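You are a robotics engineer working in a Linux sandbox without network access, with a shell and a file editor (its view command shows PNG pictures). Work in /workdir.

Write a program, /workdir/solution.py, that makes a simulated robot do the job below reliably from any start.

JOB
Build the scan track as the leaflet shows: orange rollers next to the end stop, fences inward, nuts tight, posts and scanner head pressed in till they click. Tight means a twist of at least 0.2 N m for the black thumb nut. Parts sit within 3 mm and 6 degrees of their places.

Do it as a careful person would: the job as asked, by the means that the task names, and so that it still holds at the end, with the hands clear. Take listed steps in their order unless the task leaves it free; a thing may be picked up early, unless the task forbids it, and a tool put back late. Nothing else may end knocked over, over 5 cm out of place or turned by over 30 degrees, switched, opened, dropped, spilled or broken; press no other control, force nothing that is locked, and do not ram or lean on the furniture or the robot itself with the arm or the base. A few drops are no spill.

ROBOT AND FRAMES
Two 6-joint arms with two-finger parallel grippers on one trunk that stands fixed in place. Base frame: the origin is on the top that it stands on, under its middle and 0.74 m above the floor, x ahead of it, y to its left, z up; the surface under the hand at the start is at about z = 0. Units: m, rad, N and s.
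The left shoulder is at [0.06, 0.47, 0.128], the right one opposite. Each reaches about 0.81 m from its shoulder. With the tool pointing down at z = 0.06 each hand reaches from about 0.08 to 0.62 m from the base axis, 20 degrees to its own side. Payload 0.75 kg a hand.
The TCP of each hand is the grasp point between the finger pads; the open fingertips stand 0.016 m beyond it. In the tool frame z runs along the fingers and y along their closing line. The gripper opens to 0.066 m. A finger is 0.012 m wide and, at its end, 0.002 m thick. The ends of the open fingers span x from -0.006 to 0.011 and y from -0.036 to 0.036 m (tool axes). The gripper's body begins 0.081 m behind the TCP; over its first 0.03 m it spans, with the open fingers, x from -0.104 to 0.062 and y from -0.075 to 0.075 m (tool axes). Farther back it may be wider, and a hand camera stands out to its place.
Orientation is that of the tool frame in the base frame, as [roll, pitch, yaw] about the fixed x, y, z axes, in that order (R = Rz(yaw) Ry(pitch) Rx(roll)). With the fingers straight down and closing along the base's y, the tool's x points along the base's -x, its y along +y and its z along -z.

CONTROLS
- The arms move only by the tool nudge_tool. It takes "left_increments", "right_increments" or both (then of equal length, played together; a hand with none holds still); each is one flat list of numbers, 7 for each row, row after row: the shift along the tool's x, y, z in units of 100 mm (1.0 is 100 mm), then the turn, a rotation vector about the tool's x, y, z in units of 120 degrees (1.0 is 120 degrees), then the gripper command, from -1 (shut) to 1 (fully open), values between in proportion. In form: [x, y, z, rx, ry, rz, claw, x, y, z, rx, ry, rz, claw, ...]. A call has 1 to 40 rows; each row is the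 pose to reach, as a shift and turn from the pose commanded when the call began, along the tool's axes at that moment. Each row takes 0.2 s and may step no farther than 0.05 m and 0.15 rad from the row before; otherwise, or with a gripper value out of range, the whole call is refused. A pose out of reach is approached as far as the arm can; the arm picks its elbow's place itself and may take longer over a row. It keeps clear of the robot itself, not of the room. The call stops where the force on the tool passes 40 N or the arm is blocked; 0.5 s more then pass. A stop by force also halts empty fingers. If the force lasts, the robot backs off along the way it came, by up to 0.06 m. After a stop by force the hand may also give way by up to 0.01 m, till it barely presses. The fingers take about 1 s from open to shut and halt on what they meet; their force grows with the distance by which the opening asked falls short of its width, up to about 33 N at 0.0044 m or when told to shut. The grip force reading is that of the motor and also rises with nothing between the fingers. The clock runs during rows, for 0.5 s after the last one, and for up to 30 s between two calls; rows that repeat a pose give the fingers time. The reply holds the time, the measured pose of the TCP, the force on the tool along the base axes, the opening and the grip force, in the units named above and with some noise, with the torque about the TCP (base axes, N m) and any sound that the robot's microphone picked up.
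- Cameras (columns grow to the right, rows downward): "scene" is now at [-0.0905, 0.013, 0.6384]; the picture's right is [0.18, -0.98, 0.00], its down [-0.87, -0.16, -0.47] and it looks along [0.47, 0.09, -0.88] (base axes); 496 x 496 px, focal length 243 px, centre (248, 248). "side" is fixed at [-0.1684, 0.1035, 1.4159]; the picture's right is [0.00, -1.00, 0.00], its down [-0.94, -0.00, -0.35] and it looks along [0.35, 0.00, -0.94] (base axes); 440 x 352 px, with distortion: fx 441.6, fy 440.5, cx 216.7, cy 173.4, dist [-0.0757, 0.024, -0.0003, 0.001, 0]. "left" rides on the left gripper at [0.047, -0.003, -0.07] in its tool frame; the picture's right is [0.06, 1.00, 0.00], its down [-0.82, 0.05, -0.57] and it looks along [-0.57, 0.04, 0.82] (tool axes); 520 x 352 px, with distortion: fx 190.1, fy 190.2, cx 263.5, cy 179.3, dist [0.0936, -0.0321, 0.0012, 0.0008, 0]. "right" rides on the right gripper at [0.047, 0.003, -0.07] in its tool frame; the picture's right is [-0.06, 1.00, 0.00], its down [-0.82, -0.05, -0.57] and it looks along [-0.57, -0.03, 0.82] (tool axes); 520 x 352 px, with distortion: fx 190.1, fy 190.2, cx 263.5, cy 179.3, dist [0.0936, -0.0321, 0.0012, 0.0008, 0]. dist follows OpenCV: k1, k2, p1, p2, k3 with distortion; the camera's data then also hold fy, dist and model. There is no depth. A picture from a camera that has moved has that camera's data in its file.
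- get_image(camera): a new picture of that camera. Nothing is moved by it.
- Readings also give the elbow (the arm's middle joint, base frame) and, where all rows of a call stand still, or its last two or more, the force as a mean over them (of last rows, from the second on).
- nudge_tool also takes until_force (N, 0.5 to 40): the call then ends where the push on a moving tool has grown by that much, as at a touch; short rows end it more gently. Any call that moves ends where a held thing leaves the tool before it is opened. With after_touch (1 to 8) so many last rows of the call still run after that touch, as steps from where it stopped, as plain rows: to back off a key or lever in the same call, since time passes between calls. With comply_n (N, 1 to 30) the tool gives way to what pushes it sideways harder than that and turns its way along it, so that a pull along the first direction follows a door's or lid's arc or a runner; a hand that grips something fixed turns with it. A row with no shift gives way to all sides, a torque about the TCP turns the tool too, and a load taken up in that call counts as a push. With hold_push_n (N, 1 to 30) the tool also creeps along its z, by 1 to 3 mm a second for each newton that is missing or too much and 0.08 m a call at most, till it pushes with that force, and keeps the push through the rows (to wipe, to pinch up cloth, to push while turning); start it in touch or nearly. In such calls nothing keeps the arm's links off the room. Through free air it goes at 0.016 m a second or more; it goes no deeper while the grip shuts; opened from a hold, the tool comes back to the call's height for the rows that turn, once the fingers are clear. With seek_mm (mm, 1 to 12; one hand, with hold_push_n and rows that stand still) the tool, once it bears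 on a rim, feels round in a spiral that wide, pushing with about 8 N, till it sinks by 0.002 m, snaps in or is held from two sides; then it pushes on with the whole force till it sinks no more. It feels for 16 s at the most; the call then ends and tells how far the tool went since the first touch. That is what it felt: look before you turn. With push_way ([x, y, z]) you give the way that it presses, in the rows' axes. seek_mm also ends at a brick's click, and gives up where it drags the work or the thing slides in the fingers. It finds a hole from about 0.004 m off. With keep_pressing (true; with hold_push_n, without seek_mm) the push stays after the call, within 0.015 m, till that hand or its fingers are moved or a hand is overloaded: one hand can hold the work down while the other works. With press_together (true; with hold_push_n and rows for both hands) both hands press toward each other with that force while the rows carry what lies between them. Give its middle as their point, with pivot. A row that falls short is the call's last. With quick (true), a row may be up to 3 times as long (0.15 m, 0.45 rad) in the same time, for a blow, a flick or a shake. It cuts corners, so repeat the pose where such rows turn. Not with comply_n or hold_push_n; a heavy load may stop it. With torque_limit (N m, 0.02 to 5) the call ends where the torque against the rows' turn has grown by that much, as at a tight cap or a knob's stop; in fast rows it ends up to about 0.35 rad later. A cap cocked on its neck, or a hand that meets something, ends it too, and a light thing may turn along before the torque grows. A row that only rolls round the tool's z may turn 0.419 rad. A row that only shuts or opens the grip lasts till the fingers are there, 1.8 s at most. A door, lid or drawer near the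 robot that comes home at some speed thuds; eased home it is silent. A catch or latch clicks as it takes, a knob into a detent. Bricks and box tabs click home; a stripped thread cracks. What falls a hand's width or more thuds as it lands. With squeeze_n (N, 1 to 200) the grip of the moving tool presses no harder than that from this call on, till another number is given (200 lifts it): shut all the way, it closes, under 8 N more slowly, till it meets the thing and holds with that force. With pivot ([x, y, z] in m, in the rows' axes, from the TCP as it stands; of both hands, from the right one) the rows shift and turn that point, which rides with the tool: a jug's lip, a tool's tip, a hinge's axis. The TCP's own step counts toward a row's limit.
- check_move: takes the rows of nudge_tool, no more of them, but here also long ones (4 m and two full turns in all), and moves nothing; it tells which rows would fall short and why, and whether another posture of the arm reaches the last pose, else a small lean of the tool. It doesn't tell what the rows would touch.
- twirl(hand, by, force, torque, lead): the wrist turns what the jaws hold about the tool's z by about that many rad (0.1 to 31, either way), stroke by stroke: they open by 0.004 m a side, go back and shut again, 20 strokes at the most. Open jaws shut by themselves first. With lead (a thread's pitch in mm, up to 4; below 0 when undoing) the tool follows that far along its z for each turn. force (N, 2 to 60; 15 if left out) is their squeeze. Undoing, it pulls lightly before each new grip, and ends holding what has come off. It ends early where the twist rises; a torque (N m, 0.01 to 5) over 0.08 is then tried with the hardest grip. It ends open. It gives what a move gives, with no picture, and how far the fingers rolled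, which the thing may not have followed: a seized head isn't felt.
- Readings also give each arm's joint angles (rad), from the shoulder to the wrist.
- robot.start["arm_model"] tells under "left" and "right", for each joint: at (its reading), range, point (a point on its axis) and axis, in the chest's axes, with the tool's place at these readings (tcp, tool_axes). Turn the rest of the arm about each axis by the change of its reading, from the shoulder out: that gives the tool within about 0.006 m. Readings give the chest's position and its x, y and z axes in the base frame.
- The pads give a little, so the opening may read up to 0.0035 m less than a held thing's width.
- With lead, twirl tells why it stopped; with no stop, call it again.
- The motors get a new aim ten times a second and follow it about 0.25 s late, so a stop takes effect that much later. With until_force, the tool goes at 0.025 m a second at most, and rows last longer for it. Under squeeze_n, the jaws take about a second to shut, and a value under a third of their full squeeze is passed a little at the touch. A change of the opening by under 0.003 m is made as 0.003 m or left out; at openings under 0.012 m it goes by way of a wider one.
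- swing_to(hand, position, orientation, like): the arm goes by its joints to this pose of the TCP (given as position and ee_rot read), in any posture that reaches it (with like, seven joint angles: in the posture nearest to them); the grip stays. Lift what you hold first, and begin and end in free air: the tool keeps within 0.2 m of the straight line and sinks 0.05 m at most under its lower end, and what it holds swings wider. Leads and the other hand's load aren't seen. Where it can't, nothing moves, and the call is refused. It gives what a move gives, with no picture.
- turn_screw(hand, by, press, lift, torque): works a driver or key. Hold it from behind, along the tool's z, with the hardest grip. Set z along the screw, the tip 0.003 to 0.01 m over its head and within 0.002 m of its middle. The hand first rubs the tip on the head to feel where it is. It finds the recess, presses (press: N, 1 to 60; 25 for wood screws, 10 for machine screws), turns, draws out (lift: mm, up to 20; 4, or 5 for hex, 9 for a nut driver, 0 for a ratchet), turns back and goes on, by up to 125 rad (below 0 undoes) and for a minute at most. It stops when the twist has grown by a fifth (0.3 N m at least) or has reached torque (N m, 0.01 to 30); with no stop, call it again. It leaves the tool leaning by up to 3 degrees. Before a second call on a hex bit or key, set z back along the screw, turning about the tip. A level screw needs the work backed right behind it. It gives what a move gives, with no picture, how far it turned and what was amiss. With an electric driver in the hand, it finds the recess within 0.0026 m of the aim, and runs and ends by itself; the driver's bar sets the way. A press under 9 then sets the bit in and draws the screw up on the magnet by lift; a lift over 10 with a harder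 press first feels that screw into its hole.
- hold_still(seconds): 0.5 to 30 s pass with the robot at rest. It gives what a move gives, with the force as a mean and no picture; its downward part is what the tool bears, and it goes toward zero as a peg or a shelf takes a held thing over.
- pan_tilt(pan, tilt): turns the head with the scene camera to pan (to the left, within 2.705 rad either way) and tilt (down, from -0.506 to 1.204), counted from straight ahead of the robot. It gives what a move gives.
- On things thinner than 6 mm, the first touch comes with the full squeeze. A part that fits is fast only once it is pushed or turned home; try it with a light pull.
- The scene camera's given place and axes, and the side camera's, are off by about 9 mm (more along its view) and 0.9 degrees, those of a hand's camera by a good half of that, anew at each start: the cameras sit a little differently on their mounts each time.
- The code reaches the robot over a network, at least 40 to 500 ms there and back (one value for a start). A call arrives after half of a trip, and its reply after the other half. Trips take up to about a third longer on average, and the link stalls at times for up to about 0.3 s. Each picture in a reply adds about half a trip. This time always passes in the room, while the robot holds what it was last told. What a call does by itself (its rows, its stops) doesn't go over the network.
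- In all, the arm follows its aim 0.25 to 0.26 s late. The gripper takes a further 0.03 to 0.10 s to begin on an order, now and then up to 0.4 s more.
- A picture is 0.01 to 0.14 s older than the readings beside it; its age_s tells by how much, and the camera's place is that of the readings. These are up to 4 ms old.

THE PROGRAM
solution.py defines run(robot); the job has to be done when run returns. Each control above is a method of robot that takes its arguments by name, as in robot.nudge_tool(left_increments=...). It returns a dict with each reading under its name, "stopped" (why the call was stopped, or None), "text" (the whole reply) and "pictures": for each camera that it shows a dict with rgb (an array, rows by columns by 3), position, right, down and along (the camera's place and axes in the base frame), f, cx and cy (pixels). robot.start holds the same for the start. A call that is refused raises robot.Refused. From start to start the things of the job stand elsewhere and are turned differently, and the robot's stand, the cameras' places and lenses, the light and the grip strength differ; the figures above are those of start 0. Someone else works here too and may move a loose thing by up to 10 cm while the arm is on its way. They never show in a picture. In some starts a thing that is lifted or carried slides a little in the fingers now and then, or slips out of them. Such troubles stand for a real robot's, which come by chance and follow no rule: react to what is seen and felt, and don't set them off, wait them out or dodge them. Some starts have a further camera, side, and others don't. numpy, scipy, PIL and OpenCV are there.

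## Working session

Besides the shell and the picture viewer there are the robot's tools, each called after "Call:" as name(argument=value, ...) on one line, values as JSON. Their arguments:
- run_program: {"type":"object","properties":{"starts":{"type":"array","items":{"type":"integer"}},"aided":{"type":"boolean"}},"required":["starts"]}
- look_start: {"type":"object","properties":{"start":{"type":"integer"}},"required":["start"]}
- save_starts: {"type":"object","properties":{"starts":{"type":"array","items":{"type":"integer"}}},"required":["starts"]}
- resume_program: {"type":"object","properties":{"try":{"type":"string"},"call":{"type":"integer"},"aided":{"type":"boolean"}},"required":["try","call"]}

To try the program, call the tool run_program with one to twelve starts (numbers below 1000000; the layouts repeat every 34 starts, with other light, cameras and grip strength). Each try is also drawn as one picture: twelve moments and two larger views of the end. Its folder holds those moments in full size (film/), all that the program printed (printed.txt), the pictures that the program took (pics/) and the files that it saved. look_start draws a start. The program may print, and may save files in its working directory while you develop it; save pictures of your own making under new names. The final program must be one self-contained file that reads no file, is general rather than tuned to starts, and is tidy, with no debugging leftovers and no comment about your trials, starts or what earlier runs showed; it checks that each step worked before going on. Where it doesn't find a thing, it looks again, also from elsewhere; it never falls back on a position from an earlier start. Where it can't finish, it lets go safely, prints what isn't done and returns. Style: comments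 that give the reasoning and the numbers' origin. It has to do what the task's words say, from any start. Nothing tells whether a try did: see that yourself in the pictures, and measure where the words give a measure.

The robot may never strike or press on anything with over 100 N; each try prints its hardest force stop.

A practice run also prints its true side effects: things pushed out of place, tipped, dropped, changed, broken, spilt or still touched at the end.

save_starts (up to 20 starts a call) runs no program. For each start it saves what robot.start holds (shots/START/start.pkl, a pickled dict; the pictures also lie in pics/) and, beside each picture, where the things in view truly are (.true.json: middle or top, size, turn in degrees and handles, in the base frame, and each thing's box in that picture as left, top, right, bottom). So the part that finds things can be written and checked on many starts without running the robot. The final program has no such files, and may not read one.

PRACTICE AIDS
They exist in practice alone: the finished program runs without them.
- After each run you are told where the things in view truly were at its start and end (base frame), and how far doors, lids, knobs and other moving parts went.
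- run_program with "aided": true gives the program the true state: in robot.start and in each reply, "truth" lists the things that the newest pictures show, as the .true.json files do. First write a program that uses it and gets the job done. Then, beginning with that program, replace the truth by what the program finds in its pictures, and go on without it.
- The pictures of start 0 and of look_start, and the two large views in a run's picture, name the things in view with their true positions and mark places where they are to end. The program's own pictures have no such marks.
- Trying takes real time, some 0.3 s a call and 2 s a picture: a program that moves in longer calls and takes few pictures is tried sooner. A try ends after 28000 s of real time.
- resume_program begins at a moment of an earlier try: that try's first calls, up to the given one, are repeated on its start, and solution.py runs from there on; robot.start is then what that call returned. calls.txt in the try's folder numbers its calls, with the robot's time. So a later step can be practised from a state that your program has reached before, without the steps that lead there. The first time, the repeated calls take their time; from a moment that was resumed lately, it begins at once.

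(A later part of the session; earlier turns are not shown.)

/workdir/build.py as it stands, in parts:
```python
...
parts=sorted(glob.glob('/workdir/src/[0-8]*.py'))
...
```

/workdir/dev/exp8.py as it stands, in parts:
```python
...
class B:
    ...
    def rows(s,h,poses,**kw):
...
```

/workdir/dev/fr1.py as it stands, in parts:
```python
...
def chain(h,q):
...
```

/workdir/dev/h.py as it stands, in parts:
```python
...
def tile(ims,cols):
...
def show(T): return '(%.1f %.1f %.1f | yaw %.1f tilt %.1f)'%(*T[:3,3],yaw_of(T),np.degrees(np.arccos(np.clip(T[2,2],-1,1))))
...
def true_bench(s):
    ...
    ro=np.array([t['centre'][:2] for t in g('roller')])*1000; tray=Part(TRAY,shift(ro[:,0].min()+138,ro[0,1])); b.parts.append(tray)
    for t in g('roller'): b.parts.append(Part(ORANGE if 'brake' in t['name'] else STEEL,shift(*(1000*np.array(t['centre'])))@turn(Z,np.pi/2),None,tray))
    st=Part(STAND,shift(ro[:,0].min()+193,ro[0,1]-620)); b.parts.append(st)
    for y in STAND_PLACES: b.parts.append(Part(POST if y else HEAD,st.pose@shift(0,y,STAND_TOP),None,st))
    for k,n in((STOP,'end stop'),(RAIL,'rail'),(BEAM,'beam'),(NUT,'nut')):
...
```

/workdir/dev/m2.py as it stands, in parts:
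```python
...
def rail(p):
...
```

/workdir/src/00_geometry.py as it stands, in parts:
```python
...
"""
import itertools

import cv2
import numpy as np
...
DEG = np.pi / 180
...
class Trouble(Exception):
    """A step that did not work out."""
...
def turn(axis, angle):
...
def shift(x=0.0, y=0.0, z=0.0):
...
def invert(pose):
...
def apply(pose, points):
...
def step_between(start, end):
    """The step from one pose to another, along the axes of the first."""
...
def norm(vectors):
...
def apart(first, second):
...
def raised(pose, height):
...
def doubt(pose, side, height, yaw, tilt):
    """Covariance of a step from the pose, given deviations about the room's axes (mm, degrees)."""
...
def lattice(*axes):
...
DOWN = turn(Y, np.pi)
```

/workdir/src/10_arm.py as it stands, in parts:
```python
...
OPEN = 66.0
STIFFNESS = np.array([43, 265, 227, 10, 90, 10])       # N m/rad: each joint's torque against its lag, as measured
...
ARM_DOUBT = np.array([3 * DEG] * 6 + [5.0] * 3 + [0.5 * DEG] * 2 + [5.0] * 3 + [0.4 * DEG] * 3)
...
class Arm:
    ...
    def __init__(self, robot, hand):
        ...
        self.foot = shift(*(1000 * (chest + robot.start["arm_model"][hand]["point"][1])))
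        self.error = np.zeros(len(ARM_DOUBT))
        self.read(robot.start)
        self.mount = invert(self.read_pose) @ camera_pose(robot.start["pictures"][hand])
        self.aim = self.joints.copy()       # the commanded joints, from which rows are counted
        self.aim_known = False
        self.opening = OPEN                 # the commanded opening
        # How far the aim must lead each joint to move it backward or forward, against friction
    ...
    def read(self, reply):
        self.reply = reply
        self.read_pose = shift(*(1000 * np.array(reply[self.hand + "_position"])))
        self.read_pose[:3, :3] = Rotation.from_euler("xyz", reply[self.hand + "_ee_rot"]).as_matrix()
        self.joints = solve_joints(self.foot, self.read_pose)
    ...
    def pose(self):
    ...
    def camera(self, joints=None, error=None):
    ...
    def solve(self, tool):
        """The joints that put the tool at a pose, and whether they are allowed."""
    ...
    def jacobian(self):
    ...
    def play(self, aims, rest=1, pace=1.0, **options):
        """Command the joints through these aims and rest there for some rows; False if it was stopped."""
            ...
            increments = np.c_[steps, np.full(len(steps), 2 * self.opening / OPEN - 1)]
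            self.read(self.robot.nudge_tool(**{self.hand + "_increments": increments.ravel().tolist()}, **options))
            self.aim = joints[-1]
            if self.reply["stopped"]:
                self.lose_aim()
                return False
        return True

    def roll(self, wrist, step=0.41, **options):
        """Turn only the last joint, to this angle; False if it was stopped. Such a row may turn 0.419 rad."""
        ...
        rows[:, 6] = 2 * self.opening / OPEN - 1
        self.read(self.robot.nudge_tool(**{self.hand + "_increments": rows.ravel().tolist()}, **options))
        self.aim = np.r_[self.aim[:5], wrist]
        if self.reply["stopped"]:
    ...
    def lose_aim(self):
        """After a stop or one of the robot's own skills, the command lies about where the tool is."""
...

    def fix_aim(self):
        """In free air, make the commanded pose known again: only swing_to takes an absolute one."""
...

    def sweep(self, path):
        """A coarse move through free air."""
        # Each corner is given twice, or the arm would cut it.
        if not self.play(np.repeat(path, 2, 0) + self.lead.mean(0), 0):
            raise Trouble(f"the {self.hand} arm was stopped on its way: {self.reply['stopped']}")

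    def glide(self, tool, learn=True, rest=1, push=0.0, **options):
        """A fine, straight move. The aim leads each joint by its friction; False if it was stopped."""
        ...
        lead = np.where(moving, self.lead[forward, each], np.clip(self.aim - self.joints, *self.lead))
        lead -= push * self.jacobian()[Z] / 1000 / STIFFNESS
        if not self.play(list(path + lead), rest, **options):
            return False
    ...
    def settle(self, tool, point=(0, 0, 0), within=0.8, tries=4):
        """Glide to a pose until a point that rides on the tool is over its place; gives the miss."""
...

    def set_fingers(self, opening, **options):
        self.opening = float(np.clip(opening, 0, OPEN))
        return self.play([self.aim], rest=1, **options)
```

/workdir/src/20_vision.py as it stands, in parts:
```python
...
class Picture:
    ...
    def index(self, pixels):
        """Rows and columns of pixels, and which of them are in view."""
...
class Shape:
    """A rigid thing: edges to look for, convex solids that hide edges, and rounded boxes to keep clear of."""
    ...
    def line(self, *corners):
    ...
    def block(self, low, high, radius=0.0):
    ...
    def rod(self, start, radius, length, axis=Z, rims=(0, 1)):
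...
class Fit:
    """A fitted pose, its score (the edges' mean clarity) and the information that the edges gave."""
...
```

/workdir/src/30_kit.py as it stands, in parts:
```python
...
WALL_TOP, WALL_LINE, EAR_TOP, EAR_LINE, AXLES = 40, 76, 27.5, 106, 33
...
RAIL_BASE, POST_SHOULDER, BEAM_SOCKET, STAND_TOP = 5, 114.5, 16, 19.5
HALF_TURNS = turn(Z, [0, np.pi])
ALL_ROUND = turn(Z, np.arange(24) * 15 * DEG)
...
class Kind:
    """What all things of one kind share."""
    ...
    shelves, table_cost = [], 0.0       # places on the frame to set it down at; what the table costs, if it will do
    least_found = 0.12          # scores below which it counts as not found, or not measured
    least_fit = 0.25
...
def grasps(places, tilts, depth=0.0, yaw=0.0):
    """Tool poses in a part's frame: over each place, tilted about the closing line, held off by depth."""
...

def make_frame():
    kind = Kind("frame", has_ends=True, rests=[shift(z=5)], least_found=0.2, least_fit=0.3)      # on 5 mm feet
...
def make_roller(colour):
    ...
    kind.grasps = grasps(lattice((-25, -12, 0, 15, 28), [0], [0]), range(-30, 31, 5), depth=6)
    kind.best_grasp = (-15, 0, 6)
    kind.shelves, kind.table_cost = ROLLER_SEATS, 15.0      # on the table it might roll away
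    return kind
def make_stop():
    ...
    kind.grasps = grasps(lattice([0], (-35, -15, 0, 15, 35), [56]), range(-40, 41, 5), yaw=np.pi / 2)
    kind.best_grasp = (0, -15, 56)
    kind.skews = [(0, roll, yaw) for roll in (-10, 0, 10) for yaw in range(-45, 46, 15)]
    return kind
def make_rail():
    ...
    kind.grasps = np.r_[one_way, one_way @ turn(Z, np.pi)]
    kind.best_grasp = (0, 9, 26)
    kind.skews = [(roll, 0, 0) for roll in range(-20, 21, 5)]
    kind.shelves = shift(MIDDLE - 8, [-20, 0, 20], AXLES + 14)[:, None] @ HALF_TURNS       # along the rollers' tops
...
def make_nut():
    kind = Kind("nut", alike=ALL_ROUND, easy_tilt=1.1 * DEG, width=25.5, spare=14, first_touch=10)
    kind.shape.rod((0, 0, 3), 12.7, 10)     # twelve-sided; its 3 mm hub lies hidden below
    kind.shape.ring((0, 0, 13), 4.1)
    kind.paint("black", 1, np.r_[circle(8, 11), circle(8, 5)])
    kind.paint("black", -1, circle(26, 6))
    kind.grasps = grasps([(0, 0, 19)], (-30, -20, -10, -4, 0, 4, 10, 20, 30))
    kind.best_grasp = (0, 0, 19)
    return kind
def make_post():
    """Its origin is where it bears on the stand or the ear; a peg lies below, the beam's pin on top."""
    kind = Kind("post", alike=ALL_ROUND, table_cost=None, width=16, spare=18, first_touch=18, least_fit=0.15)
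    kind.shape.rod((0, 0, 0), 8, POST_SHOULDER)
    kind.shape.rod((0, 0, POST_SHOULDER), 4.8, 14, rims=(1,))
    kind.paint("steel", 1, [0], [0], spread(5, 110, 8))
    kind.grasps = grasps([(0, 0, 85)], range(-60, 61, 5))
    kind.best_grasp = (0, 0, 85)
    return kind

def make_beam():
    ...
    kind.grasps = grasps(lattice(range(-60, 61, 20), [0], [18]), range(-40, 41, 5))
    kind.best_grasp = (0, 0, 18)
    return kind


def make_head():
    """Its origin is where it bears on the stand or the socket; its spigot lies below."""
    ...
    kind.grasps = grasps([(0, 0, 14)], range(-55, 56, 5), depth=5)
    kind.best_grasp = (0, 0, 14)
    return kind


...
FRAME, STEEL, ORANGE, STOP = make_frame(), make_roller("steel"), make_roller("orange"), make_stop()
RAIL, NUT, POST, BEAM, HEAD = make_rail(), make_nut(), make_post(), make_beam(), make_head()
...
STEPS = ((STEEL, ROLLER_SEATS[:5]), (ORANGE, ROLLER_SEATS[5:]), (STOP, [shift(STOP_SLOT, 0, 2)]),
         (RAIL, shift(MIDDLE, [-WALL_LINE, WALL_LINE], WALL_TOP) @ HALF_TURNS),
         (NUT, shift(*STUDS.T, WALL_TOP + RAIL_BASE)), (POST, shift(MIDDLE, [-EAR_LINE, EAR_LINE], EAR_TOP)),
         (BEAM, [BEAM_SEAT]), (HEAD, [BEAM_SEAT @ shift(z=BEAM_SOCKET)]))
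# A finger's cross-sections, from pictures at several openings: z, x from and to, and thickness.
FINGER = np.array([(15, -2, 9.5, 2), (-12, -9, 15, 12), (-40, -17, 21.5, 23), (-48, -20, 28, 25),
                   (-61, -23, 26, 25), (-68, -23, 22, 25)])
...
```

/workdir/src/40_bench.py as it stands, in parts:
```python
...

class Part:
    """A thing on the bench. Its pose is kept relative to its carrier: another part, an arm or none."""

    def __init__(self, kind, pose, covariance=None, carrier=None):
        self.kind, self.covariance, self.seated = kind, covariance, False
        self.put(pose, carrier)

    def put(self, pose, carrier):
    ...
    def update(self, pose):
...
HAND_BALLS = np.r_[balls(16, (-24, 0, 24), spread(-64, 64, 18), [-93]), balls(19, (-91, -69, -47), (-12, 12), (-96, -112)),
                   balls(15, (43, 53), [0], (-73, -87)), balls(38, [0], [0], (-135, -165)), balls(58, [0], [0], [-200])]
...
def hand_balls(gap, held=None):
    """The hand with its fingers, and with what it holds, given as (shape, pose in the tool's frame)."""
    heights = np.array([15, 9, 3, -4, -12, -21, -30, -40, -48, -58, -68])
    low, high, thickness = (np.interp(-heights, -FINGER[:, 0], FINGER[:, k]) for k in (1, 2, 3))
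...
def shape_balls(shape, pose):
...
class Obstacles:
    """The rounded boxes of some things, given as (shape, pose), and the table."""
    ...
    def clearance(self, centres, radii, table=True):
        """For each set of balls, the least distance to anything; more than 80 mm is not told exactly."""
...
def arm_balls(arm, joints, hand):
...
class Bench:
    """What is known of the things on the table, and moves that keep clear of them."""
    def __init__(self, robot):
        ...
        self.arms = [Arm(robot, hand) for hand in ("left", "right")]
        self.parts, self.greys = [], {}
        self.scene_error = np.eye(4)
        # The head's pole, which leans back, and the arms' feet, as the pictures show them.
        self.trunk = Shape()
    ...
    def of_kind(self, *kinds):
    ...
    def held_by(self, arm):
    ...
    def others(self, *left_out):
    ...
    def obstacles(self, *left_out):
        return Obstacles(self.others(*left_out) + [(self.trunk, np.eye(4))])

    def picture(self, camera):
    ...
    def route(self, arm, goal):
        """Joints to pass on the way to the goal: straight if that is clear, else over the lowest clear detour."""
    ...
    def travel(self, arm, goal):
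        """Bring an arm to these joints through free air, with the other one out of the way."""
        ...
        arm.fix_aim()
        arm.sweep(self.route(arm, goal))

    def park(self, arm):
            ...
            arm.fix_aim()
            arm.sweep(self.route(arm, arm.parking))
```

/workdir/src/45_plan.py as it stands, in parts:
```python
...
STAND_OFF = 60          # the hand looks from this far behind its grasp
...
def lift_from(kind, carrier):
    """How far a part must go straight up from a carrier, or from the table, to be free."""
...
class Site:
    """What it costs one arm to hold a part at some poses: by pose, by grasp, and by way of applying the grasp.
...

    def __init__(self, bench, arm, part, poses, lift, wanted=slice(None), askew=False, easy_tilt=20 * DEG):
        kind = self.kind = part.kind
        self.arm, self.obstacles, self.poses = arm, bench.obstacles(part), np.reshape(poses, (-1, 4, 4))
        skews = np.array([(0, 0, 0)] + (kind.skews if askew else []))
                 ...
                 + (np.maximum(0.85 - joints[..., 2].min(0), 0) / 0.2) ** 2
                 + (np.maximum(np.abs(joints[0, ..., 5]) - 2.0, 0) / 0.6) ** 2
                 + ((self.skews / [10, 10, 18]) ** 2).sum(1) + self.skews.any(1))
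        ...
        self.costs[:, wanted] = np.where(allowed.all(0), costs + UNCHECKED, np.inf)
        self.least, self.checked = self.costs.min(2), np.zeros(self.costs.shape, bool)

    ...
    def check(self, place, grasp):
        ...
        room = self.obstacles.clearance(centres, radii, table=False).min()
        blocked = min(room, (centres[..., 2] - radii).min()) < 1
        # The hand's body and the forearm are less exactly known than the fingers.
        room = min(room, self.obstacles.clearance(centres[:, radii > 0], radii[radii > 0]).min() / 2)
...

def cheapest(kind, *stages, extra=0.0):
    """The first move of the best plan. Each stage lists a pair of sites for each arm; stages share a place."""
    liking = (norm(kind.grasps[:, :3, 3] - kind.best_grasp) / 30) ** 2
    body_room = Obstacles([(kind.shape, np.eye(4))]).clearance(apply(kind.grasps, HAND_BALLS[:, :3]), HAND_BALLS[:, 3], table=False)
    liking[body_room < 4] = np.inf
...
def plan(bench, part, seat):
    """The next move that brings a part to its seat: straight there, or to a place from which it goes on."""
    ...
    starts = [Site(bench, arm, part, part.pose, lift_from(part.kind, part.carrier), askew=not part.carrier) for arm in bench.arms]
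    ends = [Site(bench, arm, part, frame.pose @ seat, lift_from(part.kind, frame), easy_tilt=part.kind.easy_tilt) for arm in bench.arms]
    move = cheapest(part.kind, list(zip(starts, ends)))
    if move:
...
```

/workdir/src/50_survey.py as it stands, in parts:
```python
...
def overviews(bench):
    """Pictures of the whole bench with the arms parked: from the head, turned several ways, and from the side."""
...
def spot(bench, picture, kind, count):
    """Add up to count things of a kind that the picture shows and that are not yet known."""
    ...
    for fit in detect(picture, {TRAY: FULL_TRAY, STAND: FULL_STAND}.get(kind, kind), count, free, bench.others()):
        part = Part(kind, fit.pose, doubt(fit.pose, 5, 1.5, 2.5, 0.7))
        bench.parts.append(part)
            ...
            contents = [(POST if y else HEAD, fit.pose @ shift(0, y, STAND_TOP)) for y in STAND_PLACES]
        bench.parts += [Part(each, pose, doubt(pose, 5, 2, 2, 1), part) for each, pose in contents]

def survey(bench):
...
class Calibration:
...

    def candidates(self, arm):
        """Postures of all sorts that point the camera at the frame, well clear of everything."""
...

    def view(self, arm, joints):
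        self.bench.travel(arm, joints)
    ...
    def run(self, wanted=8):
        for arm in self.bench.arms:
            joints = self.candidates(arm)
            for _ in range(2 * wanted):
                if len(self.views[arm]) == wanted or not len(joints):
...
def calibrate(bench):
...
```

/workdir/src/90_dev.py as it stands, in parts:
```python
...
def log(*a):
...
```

```bash
cd /workdir; python3 - <<'E'
def sub(p,a,b):
    s=open(p).read(); assert s.count(a)==1,(p,a,s.count(a)); open(p,'w').write(s.replace(a,b))
A='src/10_arm.py'
sub(A,'learn=True, rest=1, push=0.0, **options','learn=True, rest=1, **options')
sub(A,'''        lead -= push * self.jacobian()[Z] / 1000 / STIFFNESS
''','')
sub(A,'''        self.error = np.zeros(len(ARM_DOUBT))
''','''        self.error = np.zeros(len(ARM_DOUBT))
        self.clicks = 0                     # how many were heard while this arm moved
''')
sub(A,'''        self.reply = reply
''','''        self.reply = reply
        self.clicks += len(re.findall("heard:.*(snap|click)", reply.get("text", "")))
''')
sub('src/00_geometry.py','import itertools\n','import itertools\nimport re\n')
sub(A,'''            self.read(self.robot.nudge_tool(**{self.hand + "_increments": increments.ravel().tolist()}, **options))
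            self.aim = joints[-1]
            if self.reply["stopped"]:
                self.lose_aim()
                return False
        return True
''','''            if not self.nudge(increments, joints[-1], **options):
                return False
        return True

    def nudge(self, rows, aim, **options):
        self.read(self.robot.nudge_tool(**{self.hand + "_increments": rows.ravel().tolist()}, **options))
        self.aim = aim
        self.stopped = self.reply["stopped"] or ("out of reach" if "out of reach" in self.reply["text"] else None)
        if self.stopped:
            self.aim, self.aim_known = self.joints.copy(), False     # the command now lies about where the tool is
        return not self.stopped
''')
s=open(A).read()
a=s.index('        self.read(self.robot.nudge_tool(**{self.hand + "_increments": rows.ravel().tolist()}, **options))\n        self.aim = np.r_'); b=s.index('    def fix_aim')
s=s[:a]+'''        return self.nudge(rows, np.r_[self.aim[:5], wrist], **options)

    def press(self, newtons):
        """Bear down harder by this much. Each joint winds up by its share, so that the force is upright."""
        return self.play([self.aim - newtons * self.jacobian()[Z] / 1000 / STIFFNESS], rest=2)

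    def relax(self):
        self.play([self.joints + self.lead.mean(0)])

'''+s[b:]
s=s.replace('''def sweep(self, path):''','''def sweep(self, path, pace):''').replace('self.lead.mean(0), 0):','self.lead.mean(0), 0, pace):')
s=s.replace("{self.reply['stopped']}","{self.stopped}")
s=s.replace('''        self.aim_known = False
''','''        self.aim_known, self.stopped = False, None
''',1)
s=s.replace('''    def set_fingers(self, opening, **options):
        self.opening = float(np.clip(opening, 0, OPEN))
        return self.play([self.aim], rest=1, **options)''','''    def set_fingers(self, opening):
        self.opening = float(np.clip(opening, 0, OPEN))
        return self.play([self.aim])

    def grips(self, width):
        """Whether the fingers are shut on something of this width. The pads give by up to 3.5 mm."""
        return self.opening == 0 and -4.5 < self.gap - width < 4''')
open(A,'w').write(s)

K='src/30_kit.py'
sub(K,'''    least_found = 0.12 ''','''    probes = np.zeros((1, 3))   # points that tell whether it sits in its seat
    wrist = (0.0, 2.0)          # the wrist's angle at the seat: best within the second number of the first
    pressed = None              # how it is pressed home, if it is
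    least_found = 0.12 ''')
sub(K,'''    kind.best_grasp = (-15, 0, 6)
''','''    kind.best_grasp, kind.probes = (-15, 0, 6), lattice((-70, 70), [0], [0])
''')
sub(K,'''    kind.best_grasp = (0, -15, 56)
''','''    kind.best_grasp, kind.probes = (0, -15, 56), lattice([0], (-68, 68), [38])
''')
sub(K,'''    kind.best_grasp = (0, 9, 26)
''','''    kind.best_grasp, kind.probes = (0, 9, 26), lattice((-120, 120), [0], [0])
''')
sub(K,'''easy_tilt=1.1 * DEG, width=25.5, spare=14, first_touch=10)
    kind.shape.rod((0, 0, 3), 12.7, 10)     # twelve-sided; its 3 mm hub lies hidden below
''','''easy_tilt=1.1 * DEG, width=25.5, spare=12, first_touch=9.5)
    kind.wrist = (-2.3, 0.3)                # wound back, so that the first stroke is a long one
    kind.shape.rod((0, 0, 3), 12.7, 10)     # twelve-sided; its hub lies hidden below
    kind.shape.block((-6, -6, 0), (6, 6, 3))
''')
sub(K,'''grasps([(0, 0, 19)], (-30, -20, -10, -4, 0, 4, 10, 20, 30))
    kind.best_grasp = (0, 0, 19)''','''grasps([(0, 0, NUT_GRASP)], (-30, -20, -10, -4, 0, 4, 10, 20, 30))
    kind.best_grasp = (0, 0, NUT_GRASP)''')
sub(K,'''HALF_TURNS = ''','''FINGERTIP, NUT_GRASP = 16, 20           # beyond the TCP; and the TCP over a nut's foot, which keeps the tips clear
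HALF_TURNS = ''')
sub(K,'FINGER = np.array([(15,','FINGER = np.array([(FINGERTIP,')
sub(K,'''def make_frame():''','''def pressing(name, height, width, spare):
    """A push with the fingers' ends on a face at this height; tilted, they bear on it with one edge."""
    tilts = np.arange(-30, 31, 5)
    kind = Kind(name, alike=ALL_ROUND, width=width, spare=spare, best_grasp=(0, 0, height + FINGERTIP))
    kind.grasps = shift(z=height) @ turn(Y, tilts * DEG) @ DOWN @ shift(np.interp(tilts, (-10, 10), (-8, 1)), 0, -FINGERTIP)
    return kind


def make_frame():''')
sub(K,'first_touch=18, least_fit=0.15)','first_touch=16, least_fit=0.2)')
sub(K,'''    kind.best_grasp = (0, 0, 85)
''','''    kind.best_grasp, kind.probes = (0, 0, 85), lattice([0], [0], (0, 60))
    # The smooth post slides through the fingers at about 20 N. Shut on the pin, they bear on its shoulder.
    kind.pressed = pressing("post", POST_SHOULDER + 2, width=9.6, spare=16)
''')
sub(K,'''    kind.best_grasp = (0, 0, 18)
    return kind


def make_head''','''    kind.best_grasp, kind.probes = (0, 0, 18), lattice((-EAR_LINE, EAR_LINE), [0], [0])
    return kind


def make_head''')
sub(K,'''    kind.best_grasp = (0, 0, 14)
''','''    kind.best_grasp = (0, 0, 14)
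    kind.pressed = pressing("scanner head", 27.5 + 2, width=0, spare=26)       # open, to either side of its lamp
''')
sub(K,'''    kind.shape.rod((0, 0, POST_SHOULDER), 4.8, 14, rims=(1,))
''','''    kind.shape.rod((0, 0, POST_SHOULDER), 4.8, 15, rims=(1,))
''')

B='src/40_bench.py'
sub(B,'''    def __init__(self, kind, pose, covariance=None, carrier=None):
        self.kind, self.covariance, self.seated = kind, covariance, False
        self.put(pose, carrier)
''','''    def __init__(self, kind, pose, carrier=None):
        self.kind, self.seated = kind, False
        self.doubt = AT_REST        # how well its pose is known
        self.failures = []          # the arms and grasps that have not worked
        self.put(pose, carrier)
''')
sub(B,'''class Part:''','''# Deviations (side, height, yaw, tilt) of a thing that lies flat where an overview showed it, of one
# that was just measured or set down, and of one that may have come to rest on something else.
AT_REST, JUST_SEEN, ASKEW = (5, 1.5, 2.5, 0.4), (2, 1.5, 1.5, 0.4), (5, 5, 4, 4)


class Part:''')
sub(B,'heights = np.array([15, 9,','heights = np.array([FINGERTIP, 9,')
sub(B,'''        self.parts, self.greys = [], {}
''','''        self.parts, self.greys = [], {}
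        self.wary = False           # whether something lies at an unknown place
''')
sub(B,'''        return Obstacles(self.others(*left_out) + [(self.trunk, np.eye(4))])
''','''        return Obstacles(self.others(*left_out) + [(self.trunk, np.eye(4))] + [(self.anywhere, np.eye(4))] * self.wary)
''')
sub(B,'''        # The head's pole, which''','''        self.anywhere = Shape()     # the layer that a lost part may lie in
        self.anywhere.block((-1000, -1000, -500), (1000, 1000, 70))
        # The head's pole, which''')
sub(B,'''        arm.sweep(self.route(arm, goal))
''','''        arm.sweep(self.route(arm, goal), 0.6 if self.held_by(arm) else 1.0)
''')
sub(B,'''            arm.sweep(self.route(arm, arm.parking))
''','''            arm.sweep(self.route(arm, arm.parking), 1.0)

    def viewpoints(self, arm, targets, nearest, farthest):
        """Postures of all sorts, well clear of everything, that point the hand's camera at one target each."""
        random, count = np.random.default_rng(0), len(targets)
        cameras = (turn(Z, random.uniform(-np.pi, np.pi, count)) @ turn(Y, random.uniform(-0.6, 0.9, count))
                   @ turn(X, random.uniform(-0.5, 0.5, count)) @ DOWN @ arm.mount)
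        cameras[:, :3, 3] = targets - cameras[:, :3, 2] * random.uniform(nearest, farthest, (count, 1))
        joints, allowed = arm.solve(cameras @ invert(arm.mount))
        joints = joints[allowed & (arm.tool(joints)[:, 2, 3] > 150) & (cameras[:, 2, 2] < -0.7)][:200]
        return joints[self.obstacles().clearance(*arm_balls(arm, joints, hand_balls(OPEN))) > 70] if len(joints) else joints
''')

P='src/45_plan.py'
sub(P,'''wanted=slice(None), askew=False, easy_tilt=20 * DEG):
        kind = self.kind = part.kind
''','''wanted=slice(None), askew=False, seat=False, kind=None):
        kind = self.kind = kind or part.kind
        easy_tilt, (best_wrist, easy_wrist) = (kind.easy_tilt, kind.wrist) if seat else (Kind.easy_tilt, Kind.wrist)
''')
sub(P,'''np.abs(joints[0, ..., 5]) - 2.0, 0) / 0.6) ** 2''','''np.abs(joints[0, ..., 5] - best_wrist) - easy_wrist, 0) / 0.6) ** 2''')
sub(P,'''        self.least, self.checked =''','''        for failed_arm, grasp in part.failures:
            self.costs += 3 * (failed_arm is arm) * (np.abs(kind.grasps - grasp).max((1, 2)) < 0.2)[:, None]
        # A part that was measured a little below the table has the table there.
        self.outline = shape_balls(part.kind.shape, np.eye(4))
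        self.least, self.checked =''')
sub(P,'''        blocked = min(room, (centres[..., 2] - radii).min()) < 1
''','''        table = min(0, (apply(self.poses[index[0]], self.outline[:, :3])[:, 2] - self.outline[:, 3]).min())
        blocked = min(room, (centres[..., 2] - radii).min() - table) < 1
''')
sub(P,'lift_from(part.kind, frame), easy_tilt=part.kind.easy_tilt)','lift_from(part.kind, frame), seat=True)')
sub(P,'''def cheapest(kind, *stages, extra=0.0):''','''def cheapest(part, *stages, extra=0.0):''')
sub(P,'''    liking = (norm''','''    kind = stages[0][0][0].kind
    liking = (norm''')
sub(P,'Obstacles([(kind.shape, np.eye(4))])','Obstacles([(part.kind.shape, np.eye(4))])')
s=open(P).read().replace('cheapest(part.kind, ','cheapest(part, ')
s+='''

def plan_press(bench, part):
    sites = [Site(bench, arm, part, part.pose, 0, kind=part.kind.pressed) for arm in bench.arms]
    return cheapest(part, list(zip(sites, sites)))
'''
open(P,'w').write(s)

S='src/50_survey.py'
sub(S,'Part(kind, fit.pose, doubt(fit.pose, 5, 1.5, 2.5, 0.7))','Part(kind, fit.pose)')
sub(S,'Part(each, pose, doubt(pose, 5, 2, 2, 1), part)','Part(each, pose, part)')
s=open(S).read(); a=s.index('    def candidates'); b=s.index('    def view(')
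s=s[:a]+s[b:]
s=s.replace('''            joints = self.candidates(arm)
''','''            targets = apply(self.frame.pose, np.random.default_rng(1).uniform(-1, 1, (1500, 3)) * [110, 50, 0])
            joints = self.bench.viewpoints(arm, targets, 230, 400)
''')
s+='''

def close_views(bench, places):
    """Pictures of these places from the hand that is nearer to each."""
    for place in places:
        for arm in sorted(bench.arms, key=lambda arm: norm(arm.foot[:3, 3] - place)):
            joints = bench.viewpoints(arm, np.tile(place, (600, 1)), 280, 380)
            if len(joints):
                # Steep views hide least, and the fingers leave the upper part of the picture free.
                arm.opening = OPEN
                bench.travel(arm, joints[np.argmin(arm.camera(joints)[:, 2, 2] + 0.05 * np.abs(joints - arm.joints).max(1))])
                yield bench.picture(arm.hand)
                break


def search(bench, kind, count, hint=None):
    """Look all over the bench till count things of a kind are known, first where one was last seen."""
    near = [] if hint is None else [hint * [1, 1, 0]]
    everywhere = sorted(lattice((150, 450), (-450, -150, 150, 450), [0]), key=lambda place: sum(norm(place - each) for each in near))
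    bench.wary = True
    try:
        for picture in itertools.chain(close_views(bench, near), overviews(bench), close_views(bench, everywhere)):
            spot(bench, picture, kind, count - len(bench.of_kind(kind)))
            if len(bench.of_kind(kind)) >= count:
                return
    finally:
        bench.wary = False
    raise Trouble(f"a {kind.name} was not found")
'''
open(S,'w').write(s)
s=open('dev/h.py').read().replace(',None,tray)',',tray)').replace(',None,st)',',st)'); open('dev/h.py','w').write(s)
E
cat > src/60_job.py <<'E'


# ----------------------------------------------------------------------------------- the job

CONTACT = 6.0           # N; joint friction alone reads up to about 4
HARDEST_PUSH = 32.0     # N; a push fit takes up to 25, and a call stops at 40
TIGHT = 0.38            # N m: the 0.2 asked for, 0.1 of the wrist's friction, and a margin
NUT_TRAVEL, NUT_PITCH = 8.4, 1.25       # from where a nut rests on its stud down to the rail; per turn
# Where a blocked part is tried next. Its chamfers catch it from about 2 mm off.
PECKS = [(0, 0), (0, 0), (0, 0), (1.8, 0), (-0.9, 1.6), (-0.9, -1.6), (0, 0), (-2.5, 0), (1.3, 2.2), (1.3, -2.2)]


def misfit(kind, pose, goal):
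    """How far a part lies beside its goal and above it, at its worst point."""
    misses = apply(pose, kind.probes) - apply(goal @ kind.alike, kind.probes)
    misses = misses[norm(misses).max(1).argmin()]
    return norm(misses[:, :2]).max(), misses[:, 2].max()


def sits(kind, pose, goal):
    """A part that is caught on an edge stands 10 mm or more too high there; pictures tell heights to 2 mm."""
    beside, above = misfit(kind, pose, goal)
    log('  misfit %.1f %.1f' % (beside, above))
    return beside < 4.5 and above < 5.5


class Job:
    def __init__(self, robot):
        self.bench = Bench(robot)

    @property
    def frame(self):
        return self.bench.of_kind(FRAME)[0]

    def see(self, picture, part, *covariances):
        """Measure a part near its known pose, searching wider if need be; False if the picture does not show it."""
        best = Fit(part.pose)
        for covariance in covariances:
            fit = measure(picture, part.kind, part.pose, covariance, self.bench.others(part))
            if fit.score > best.score + 0.05:
                best = fit
            if best.score > 0.4:
                break
        if best.score < part.kind.least_fit:
            return False
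        part.update(best.pose)
        return True

    def see_frame(self, picture):
        """The frame does not move, but measuring it anew takes out what error the arm has in this posture."""
        self.see(picture, self.frame, doubt(self.frame.pose, 1.0, 0.5, 0.3, 0.1))

    def see_lying(self, arm, part):
        picture = self.bench.picture(arm.hand)
        if part.carrier is self.frame:
            self.see_frame(picture)
        if not self.see(picture, part, doubt(part.pose, *part.doubt), doubt(part.pose, *ASKEW)):
            self.bench.parts.remove(part)
            self.hint = part.pose[:3, 3]
            raise Trouble(f"a {part.kind.name} is not where it was")

    def see_held(self, arm, part, carrier):
        """Measure a part in the fingers, which fix it well only along their closing line."""
        picture = self.bench.picture(arm.hand)
        if carrier is self.frame:
            self.see_frame(picture)
        axes = np.kron(np.eye(2), part.local[:3, :3].T)
        axes[:3, 3:] = part.local[:3, :3].T @ np.cross(part.local[:3, 3], np.eye(3))
        covariance = axes @ np.diag(np.square([2, 0.8, 2, 1 * DEG, 3 * DEG, 0.8 * DEG])) @ axes.T
        if not self.see(picture, part, covariance, 9 * covariance):
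            raise Trouble(f"the {part.kind.name} is not seen in the fingers")

    def reach_for(self, part, choose):
        """Bring the open fingers around a part by the move that choose() plans, looking at it twice on the way."""
        for _ in range(4):
            move = choose()
            if not move:
                raise Trouble(f"no hand can reach the {part.kind.name} as needed")
            log('PLAN', part.kind.name, move.arm.hand, 'cost %.1f' % move.cost, 'final', move.final, show(part.pose @ move.pick), show(move.goal @ move.drop))
            arm, planned = move.arm, part.pose @ move.pick
            self.trying = part, move
            arm.opening = OPEN
            self.bench.travel(arm, arm.solve(planned @ shift(z=-STAND_OFF))[0])
            self.see_lying(arm, part)
            change = step_between(planned, part.pose @ move.pick)
            if norm(change[:3]) > 12 or norm(change[3:]) > 6 * DEG:
                continue
            arm.settle(part.pose @ move.pick @ shift(z=-36), within=2.5, tries=2)
            self.see_lying(arm, part)
            if apart(planned, part.pose @ move.pick) > 15:
                arm.glide(arm.pose @ shift(z=-24))
                continue
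            arm.opening = move.opening
            for back in (24, 10, 0):
                miss = arm.settle(part.pose @ move.pick @ shift(z=-back), within=1.5, tries=2)
                log('  pick', back, miss, arm.force)
            return move
        raise Trouble(f"the {part.kind.name} does not stay put")

    def pick(self, part, move):
        arm, kind = move.arm, part.kind
        arm.set_fingers(0)
        log('  closed', '%.1f' % arm.gap, arm.reply[arm.hand + '_finger_force'], show6(step_between(part.pose @ move.pick, arm.pose)), arm.force)
        if not arm.grips(kind.width):
            raise Trouble(f"the fingers missed the {kind.name}")
        part.origin = Part(kind, part.pose, part.carrier)
        lift = lift_from(kind, part.carrier)
        part.put(arm.pose @ invert(move.grasp), arm)
        if not arm.glide(raised(arm.pose, lift), learn=False):
            raise Trouble(f"the {kind.name} could not be lifted: {arm.stopped}")
        log('  lifted', '%.1f' % arm.gap, arm.force)

    def lower(self, part, arm, tool, touch):
        """Lower a part in steps short enough to press only lightly on what it meets; gives how it lies from its goal."""
        point = part.local[:3, 3]
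        arm.settle(raised(tool, touch + 9), point, tries=1)
        miss = arm.settle(raised(tool, touch + 4), point, within=1.0, tries=3)
        log('  over', miss, arm.force)
        for height in np.arange(touch, -12, -4.0):
            if not arm.glide(raised(tool, height), learn=False):
                raise Trouble(f"the {part.kind.name} could not be lowered: {arm.stopped}")
            miss = (apply(arm.pose, point[None]) - apply(tool, point[None]))[0]
            log('  down %.1f' % height, miss, arm.force)
            if arm.force[Z] > CONTACT + 3 * (miss[Z] > 3) or miss[Z] - height > 8:
                break
        return miss

    def insert(self, part, arm, goal):
        """Lower a held part into its goal, anew and a little aside while it is blocked. A nut only meets its stud."""
        kind = part.kind
        touch = kind.first_touch if goal.carrier else 0
        for offset in PECKS:
            self.see_held(arm, part, goal.carrier)
            tools = goal.pose @ kind.alike @ invert(part.local)
            tool = shift(*offset) @ tools[norm(step_between(arm.pose, tools)[:, 3:]).argmin()]
            miss = self.lower(part, arm, tool, touch)
            if not goal.carrier:
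                return
            if kind is NUT:
                if norm(miss[:2]) < 2 and self.start_thread(arm):
                    return
            elif miss[Z] < touch / 2:
                self.see_held(arm, part, goal.carrier)
                if sits(kind, part.pose, goal.pose):
                    return
            if not arm.glide(raised(tool, touch + 12), learn=False):
                raise Trouble(f"the {kind.name} could not be lifted again: {arm.stopped}")
            arm.fix_aim()
        raise Trouble(f"the {kind.name} does not go into its seat")

    def free_roll(self, arm):
        """The wrist's widest range about its angle over which the hand's body stays clear."""
        wrists = np.arange(-2.8, 2.81, 0.1)
        joints = np.c_[np.tile(arm.joints[:5], (len(wrists), 1)), wrists]
        blocked = wrists[self.bench.obstacles().clearance(*arm_balls(arm, joints, HAND_BALLS)) < 15]
        return (blocked[blocked < arm.joints[5]].max(initial=-2.9) + 0.1, blocked[blocked > arm.joints[5]].min(initial=2.9) - 0.1)

    def start_thread(self, arm):
        """Give the nut its first turn; True if a light pull then shows that the stud holds it."""
        arm.press(4 - arm.force[Z])
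        self.rolled = -arm.joints[5]
        arm.roll(self.free_roll(arm)[1], torque_limit=0.25)
        self.rolled += arm.joints[5]
        start = arm.pose
        log('  first turn %.2f' % self.rolled, arm.force, '%.2f' % arm.twist)
        for height in (3, 6, 9):
            arm.glide(raised(start, height), learn=False)
            risen = arm.pose[Z, 3] - start[Z, 3]
            log('  pull', height, '%.1f' % risen, arm.force)
            if risen > 3 or arm.force[Z] < -CONTACT - 1:
                break
        arm.relax()
        return risen <= 3

    def screw_down(self, arm, seat):
        """Turn a nut in long strokes till the twist rises, then in small steps till it is tight."""
        first, last = self.free_roll(arm)
        for _ in range(int(60 / (last - first)) + 4):
            arm.set_fingers(NUT.width + NUT.spare)
            arm.fix_aim()
            arm.roll(first)
            height = NUT_TRAVEL - NUT_PITCH * self.rolled / (2 * np.pi)
            joints = arm.solve(seat @ shift(z=NUT_GRASP + max(height, 0.5)) @ DOWN)[0]
            miss = arm.settle(arm.tool(np.r_[joints[:5], first]), within=1.2, tries=3)
            arm.set_fingers(NUT.width)
            arm.set_fingers(0)
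            log('  regrip', miss, '%.1f' % arm.gap, arm.force)
            if not arm.grips(NUT.width):
                raise Trouble("a nut has left its stud")
            # A stop takes effect a quarter of a second late, so the strokes slow down near the rail.
            free = arm.roll(last, 0.41 if height > 2.2 else 0.15, torque_limit=0.2)
            self.rolled += arm.joints[5] - first
            log('  stroke %.1f' % self.rolled, free, '%.2f' % arm.twist, '%.1f' % arm.gap, arm.force)
            if not free and self.tighten(arm, last) and self.rolled > 25:
                return
        raise Trouble("a nut does not come tight")

    def tighten(self, arm, last):
        """The wrist gives 10 N m per rad, so each step adds at most 0.15 N m."""
        for _ in range(16):
            if arm.aim[5] > last + 0.1 or not arm.roll(arm.aim[5] + 0.015 + 0.1 * max(0.2 - arm.twist, 0)):
                break
            log('  tighten %.3f %.2f' % (arm.joints[5], arm.twist), '%.1f' % arm.gap)
            if arm.twist > TIGHT:
                return True
        return False

    def let_go(self, part, arm, pose, carrier):
        arm.relax()
        arm.set_fingers(part.kind.width + part.kind.spare)
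        part.put(pose, carrier)
        part.doubt = JUST_SEEN
        self.withdraw(arm)

    def withdraw(self, arm):
        arm.glide(arm.pose @ shift(z=-30), learn=False)
        arm.opening = OPEN
        arm.glide(arm.pose @ shift(z=30 - STAND_OFF))

    def carry(self, part, arm, goal, tool):
        self.bench.travel(arm, arm.solve(raised(tool, lift_from(part.kind, goal.carrier)))[0])
        self.insert(part, arm, goal)

    def fit(self, part, seat):
        """Bring a part to its seat, by way of another place if no one grasp will do."""
        for _ in range(3):
            move = self.reach_for(part, lambda: plan(self.bench, part, seat))
            arm, goal = move.arm, Part(part.kind, move.goal, move.carrier)
            self.pick(part, move)
            clicks = arm.clicks
            self.carry(part, arm, goal, goal.pose @ move.drop)
            if move.final and part.kind is NUT:
                part.put(goal.pose, self.frame)
                self.screw_down(arm, goal.pose)
            self.let_go(part, arm, goal.pose, goal.carrier)
            self.see_lying(arm, part)
            if move.final and sits(part.kind, part.pose, goal.pose):
                log('RESULT', part.kind.name, show6(step_between(seat, part.local)))
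                part.local, part.seated = seat, True
                part.clicked = arm.clicks > clicks
                return
        raise Trouble(f"the {part.kind.name} does not sit in its seat")

    def press_home(self, part):
        """Push a part that stands in its seat, harder and harder, until it clicks."""
        seat = part.local
        arm = self.reach_for(part, lambda: plan_press(self.bench, part)).arm
        part.local, clicks = seat, arm.clicks
        if part.kind.pressed.width:
            arm.set_fingers(0)
        start = arm.pose
        arm.glide(raised(start, -3), learn=False)
        for _ in range(14):
            slid = arm.pose[:3, 3] - start[:3, 3]
            log('  press', slid, arm.force, '%.1f' % arm.gap)
            if arm.clicks > clicks or arm.force[Z] > HARDEST_PUSH or norm(slid[:2]) > 5 or slid[Z] < -9 or not arm.press(4):
                break
        part.clicked = arm.clicks > clicks
        arm.relax()
        arm.set_fingers(part.kind.pressed.width + part.kind.pressed.spare)
        self.withdraw(arm)
        if not part.clicked:
            raise Trouble(f"the {part.kind.name} did not click")

    def recover(self):
        """After a trouble, leave both hands empty and clear."""
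        if self.trying:
            part, move = self.trying
            part.failures.append((move.arm, move.grasp))
        for arm in self.bench.arms:
            part = self.bench.held_by(arm)
            if part and arm.grips(part.kind.width):
                arm.glide(raised(arm.pose, 20), learn=False)
                self.carry(part, arm, part.origin, part.origin.pose @ invert(part.local))
                self.let_go(part, arm, part.origin.pose, part.origin.carrier)
            elif part:
                self.bench.parts.remove(part)
                self.hint = part.pose[:3, 3]
            elif self.trying and arm is move.arm:
                arm.relax()
                arm.set_fingers(max(arm.opening, move.opening))
                if arm.pose[Z, 3] < 250:
                    self.withdraw(arm)

    def attempt(self, action, *arguments):
        for _ in range(6):
            self.trying = None
            try:
                return action(*arguments)
            except Trouble as trouble:
                log('TROUBLE', trouble)
                print(f"{trouble}; trying again")
                last = trouble
            self.recover()
        raise last

    def fill(self, kind, seat, count):
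        if len(self.bench.of_kind(kind)) < count:
            search(self.bench, kind, count, self.hint)
        loose = [part for part in self.bench.of_kind(kind) if not part.seated]
        moves = [plan(self.bench, part, seat) for part in loose]
        part = loose[np.argmin([move.cost if move else np.inf for move in moves])]
        self.fit(part, seat)
        return part

    def build(self, steps=STEPS):
        self.hint = None
        for kind, seats in steps:
            count = len(seats)
            taken = [part.local for part in self.bench.of_kind(kind) if part.seated]
            seats = [seat for seat in seats if not any(apart(seat, other) < 1 for other in taken)]
            while seats:
                checkpoint(self, kind.name)
                loose = [part for part in self.bench.of_kind(kind) if not part.seated] or [self.frame]
                # The far seats come first, while the hand can still lean in over the near ones.
                seat = seats.pop(np.argmax([apart(self.frame.pose @ seat, loose[0].pose) for seat in seats]))
                part = self.attempt(self.fill, kind, seat, count)
                if kind.pressed and not part.clicked:
                    self.attempt(self.press_home, part)


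def run(robot):
    job = Job(robot)
    survey(job.bench)
    calibrate(job.bench)
    survey(job.bench)
    job.build()
    for arm in job.bench.arms:
        job.bench.park(arm)
    print("the scan track is built")
E
cat > dev/e_late.py <<'E'


def experiment(robot):
    job = Job(robot)
    survey(job.bench); calibrate(job.bench); survey(job.bench)
    job.build(STEPS[3:])
    for arm in job.bench.arms:
        job.bench.park(arm)
E
python3 build.py dev/e_late.py; cat dev/t_plan.py
```

```text
1884 lines
from h import *
def tilt(T): return np.degrees(np.arccos(-T[2,2]))
for s in map(int,sys.argv[1:]):
    b=true_bench(s); F=b.of_kind(FRAME)[0]; out=[]; t0=time.time()
    for kind,seats in STEPS:
        if kind.name[:3] not in os.environ.get('K',kind.name):
            for p,S in zip(b.of_kind(kind),seats): p.put(F.pose@S,F)
            continue
        loose=[p for p in b.of_kind(kind)]; mid=np.mean([p.pose for p in loose],0); o=[]
        for seat in sorted(seats,key=lambda S:-apart(F.pose@S,mid)):
            ms=[(plan(b,p,seat),p) for p in loose]; ms=[m for m in ms if m[0]]
            if not ms: o.append('FAIL'); loose.pop().put(F.pose@seat,F); continue
            m,p=min(ms,key=lambda m:m[0].cost); txt=''
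            for _ in range(4):
                a=m.arm; txt+='%s%.0f'%(a.hand[0].upper(),m.cost)+('(%.0f,%.0f)'%(tilt(p.pose@m.pick),tilt(m.goal@m.drop)) if m.cost>4 else '')+('~' if m.opening>kind.width+kind.spare or kind is RAIL and abs(m.pick[2,1])>.05 else '')
                try:
                    st='a'; a.joints=a.parking.copy(); a.gap=a.opening=66; j=a.solve(p.pose@m.pick@shift(z=-STAND_OFF))[0]; b.route(a,j)
                    st='b'; a.joints=a.solve(raised(p.pose@m.pick,lift_from(kind,p.carrier)))[0]; a.gap=a.opening=kind.width; p.carrier=a; p.local=invert(m.grasp)
                    b.route(a,a.solve(raised(m.goal@m.drop,lift_from(kind,m.carrier)))[0])
                except Trouble:
                    txt+='NOWAY'+st
                    if os.environ.get('V'):
                        goal=j if st=='a' else a.solve(raised(m.goal@m.drop,lift_from(kind,m.carrier)))[0]; held=b.held_by(a); hand=hand_balls(a.gap,held and (kind.shape,held.local)); J=np.linspace(a.joints,goal,12)
                        print(kind.name,st,a.hand,show(a.tool()),show(a.tool(goal)),a.joints,goal,held and held.kind.name)
                        for q in b.parts+[None]:
                            if q is held and q: continue
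                            c=Obstacles([(q.kind.shape,q.pose) if q else (b.trunk,np.eye(4))]).clearance(*arm_balls(a,J,hand),False)
                            if c.min()<15: print('   ',q.kind.name if q else 'trunk',c.round())
                        print('   top',[a.solve_leaning(raised(t,60)) for t in a.tool(J[[0,-1]])])
                p.put(m.goal,m.carrier)
                if kind in(STEEL,ORANGE): p.update(p.pose@kind.alike[(p.pose@kind.alike)[:,2,2].argmax()])
                if m.final: break
                txt+='>' if m.carrier else '>t>'; m=plan(b,p,seat)
                if not m: txt+='FAIL'; break
            o.append(txt); loose.remove(p)
        out.append(kind.name[:3]+' '+' '.join(o))
    print(s,' | '.join(out),'%.0fs'%(time.time()-t0),flush=True)
```

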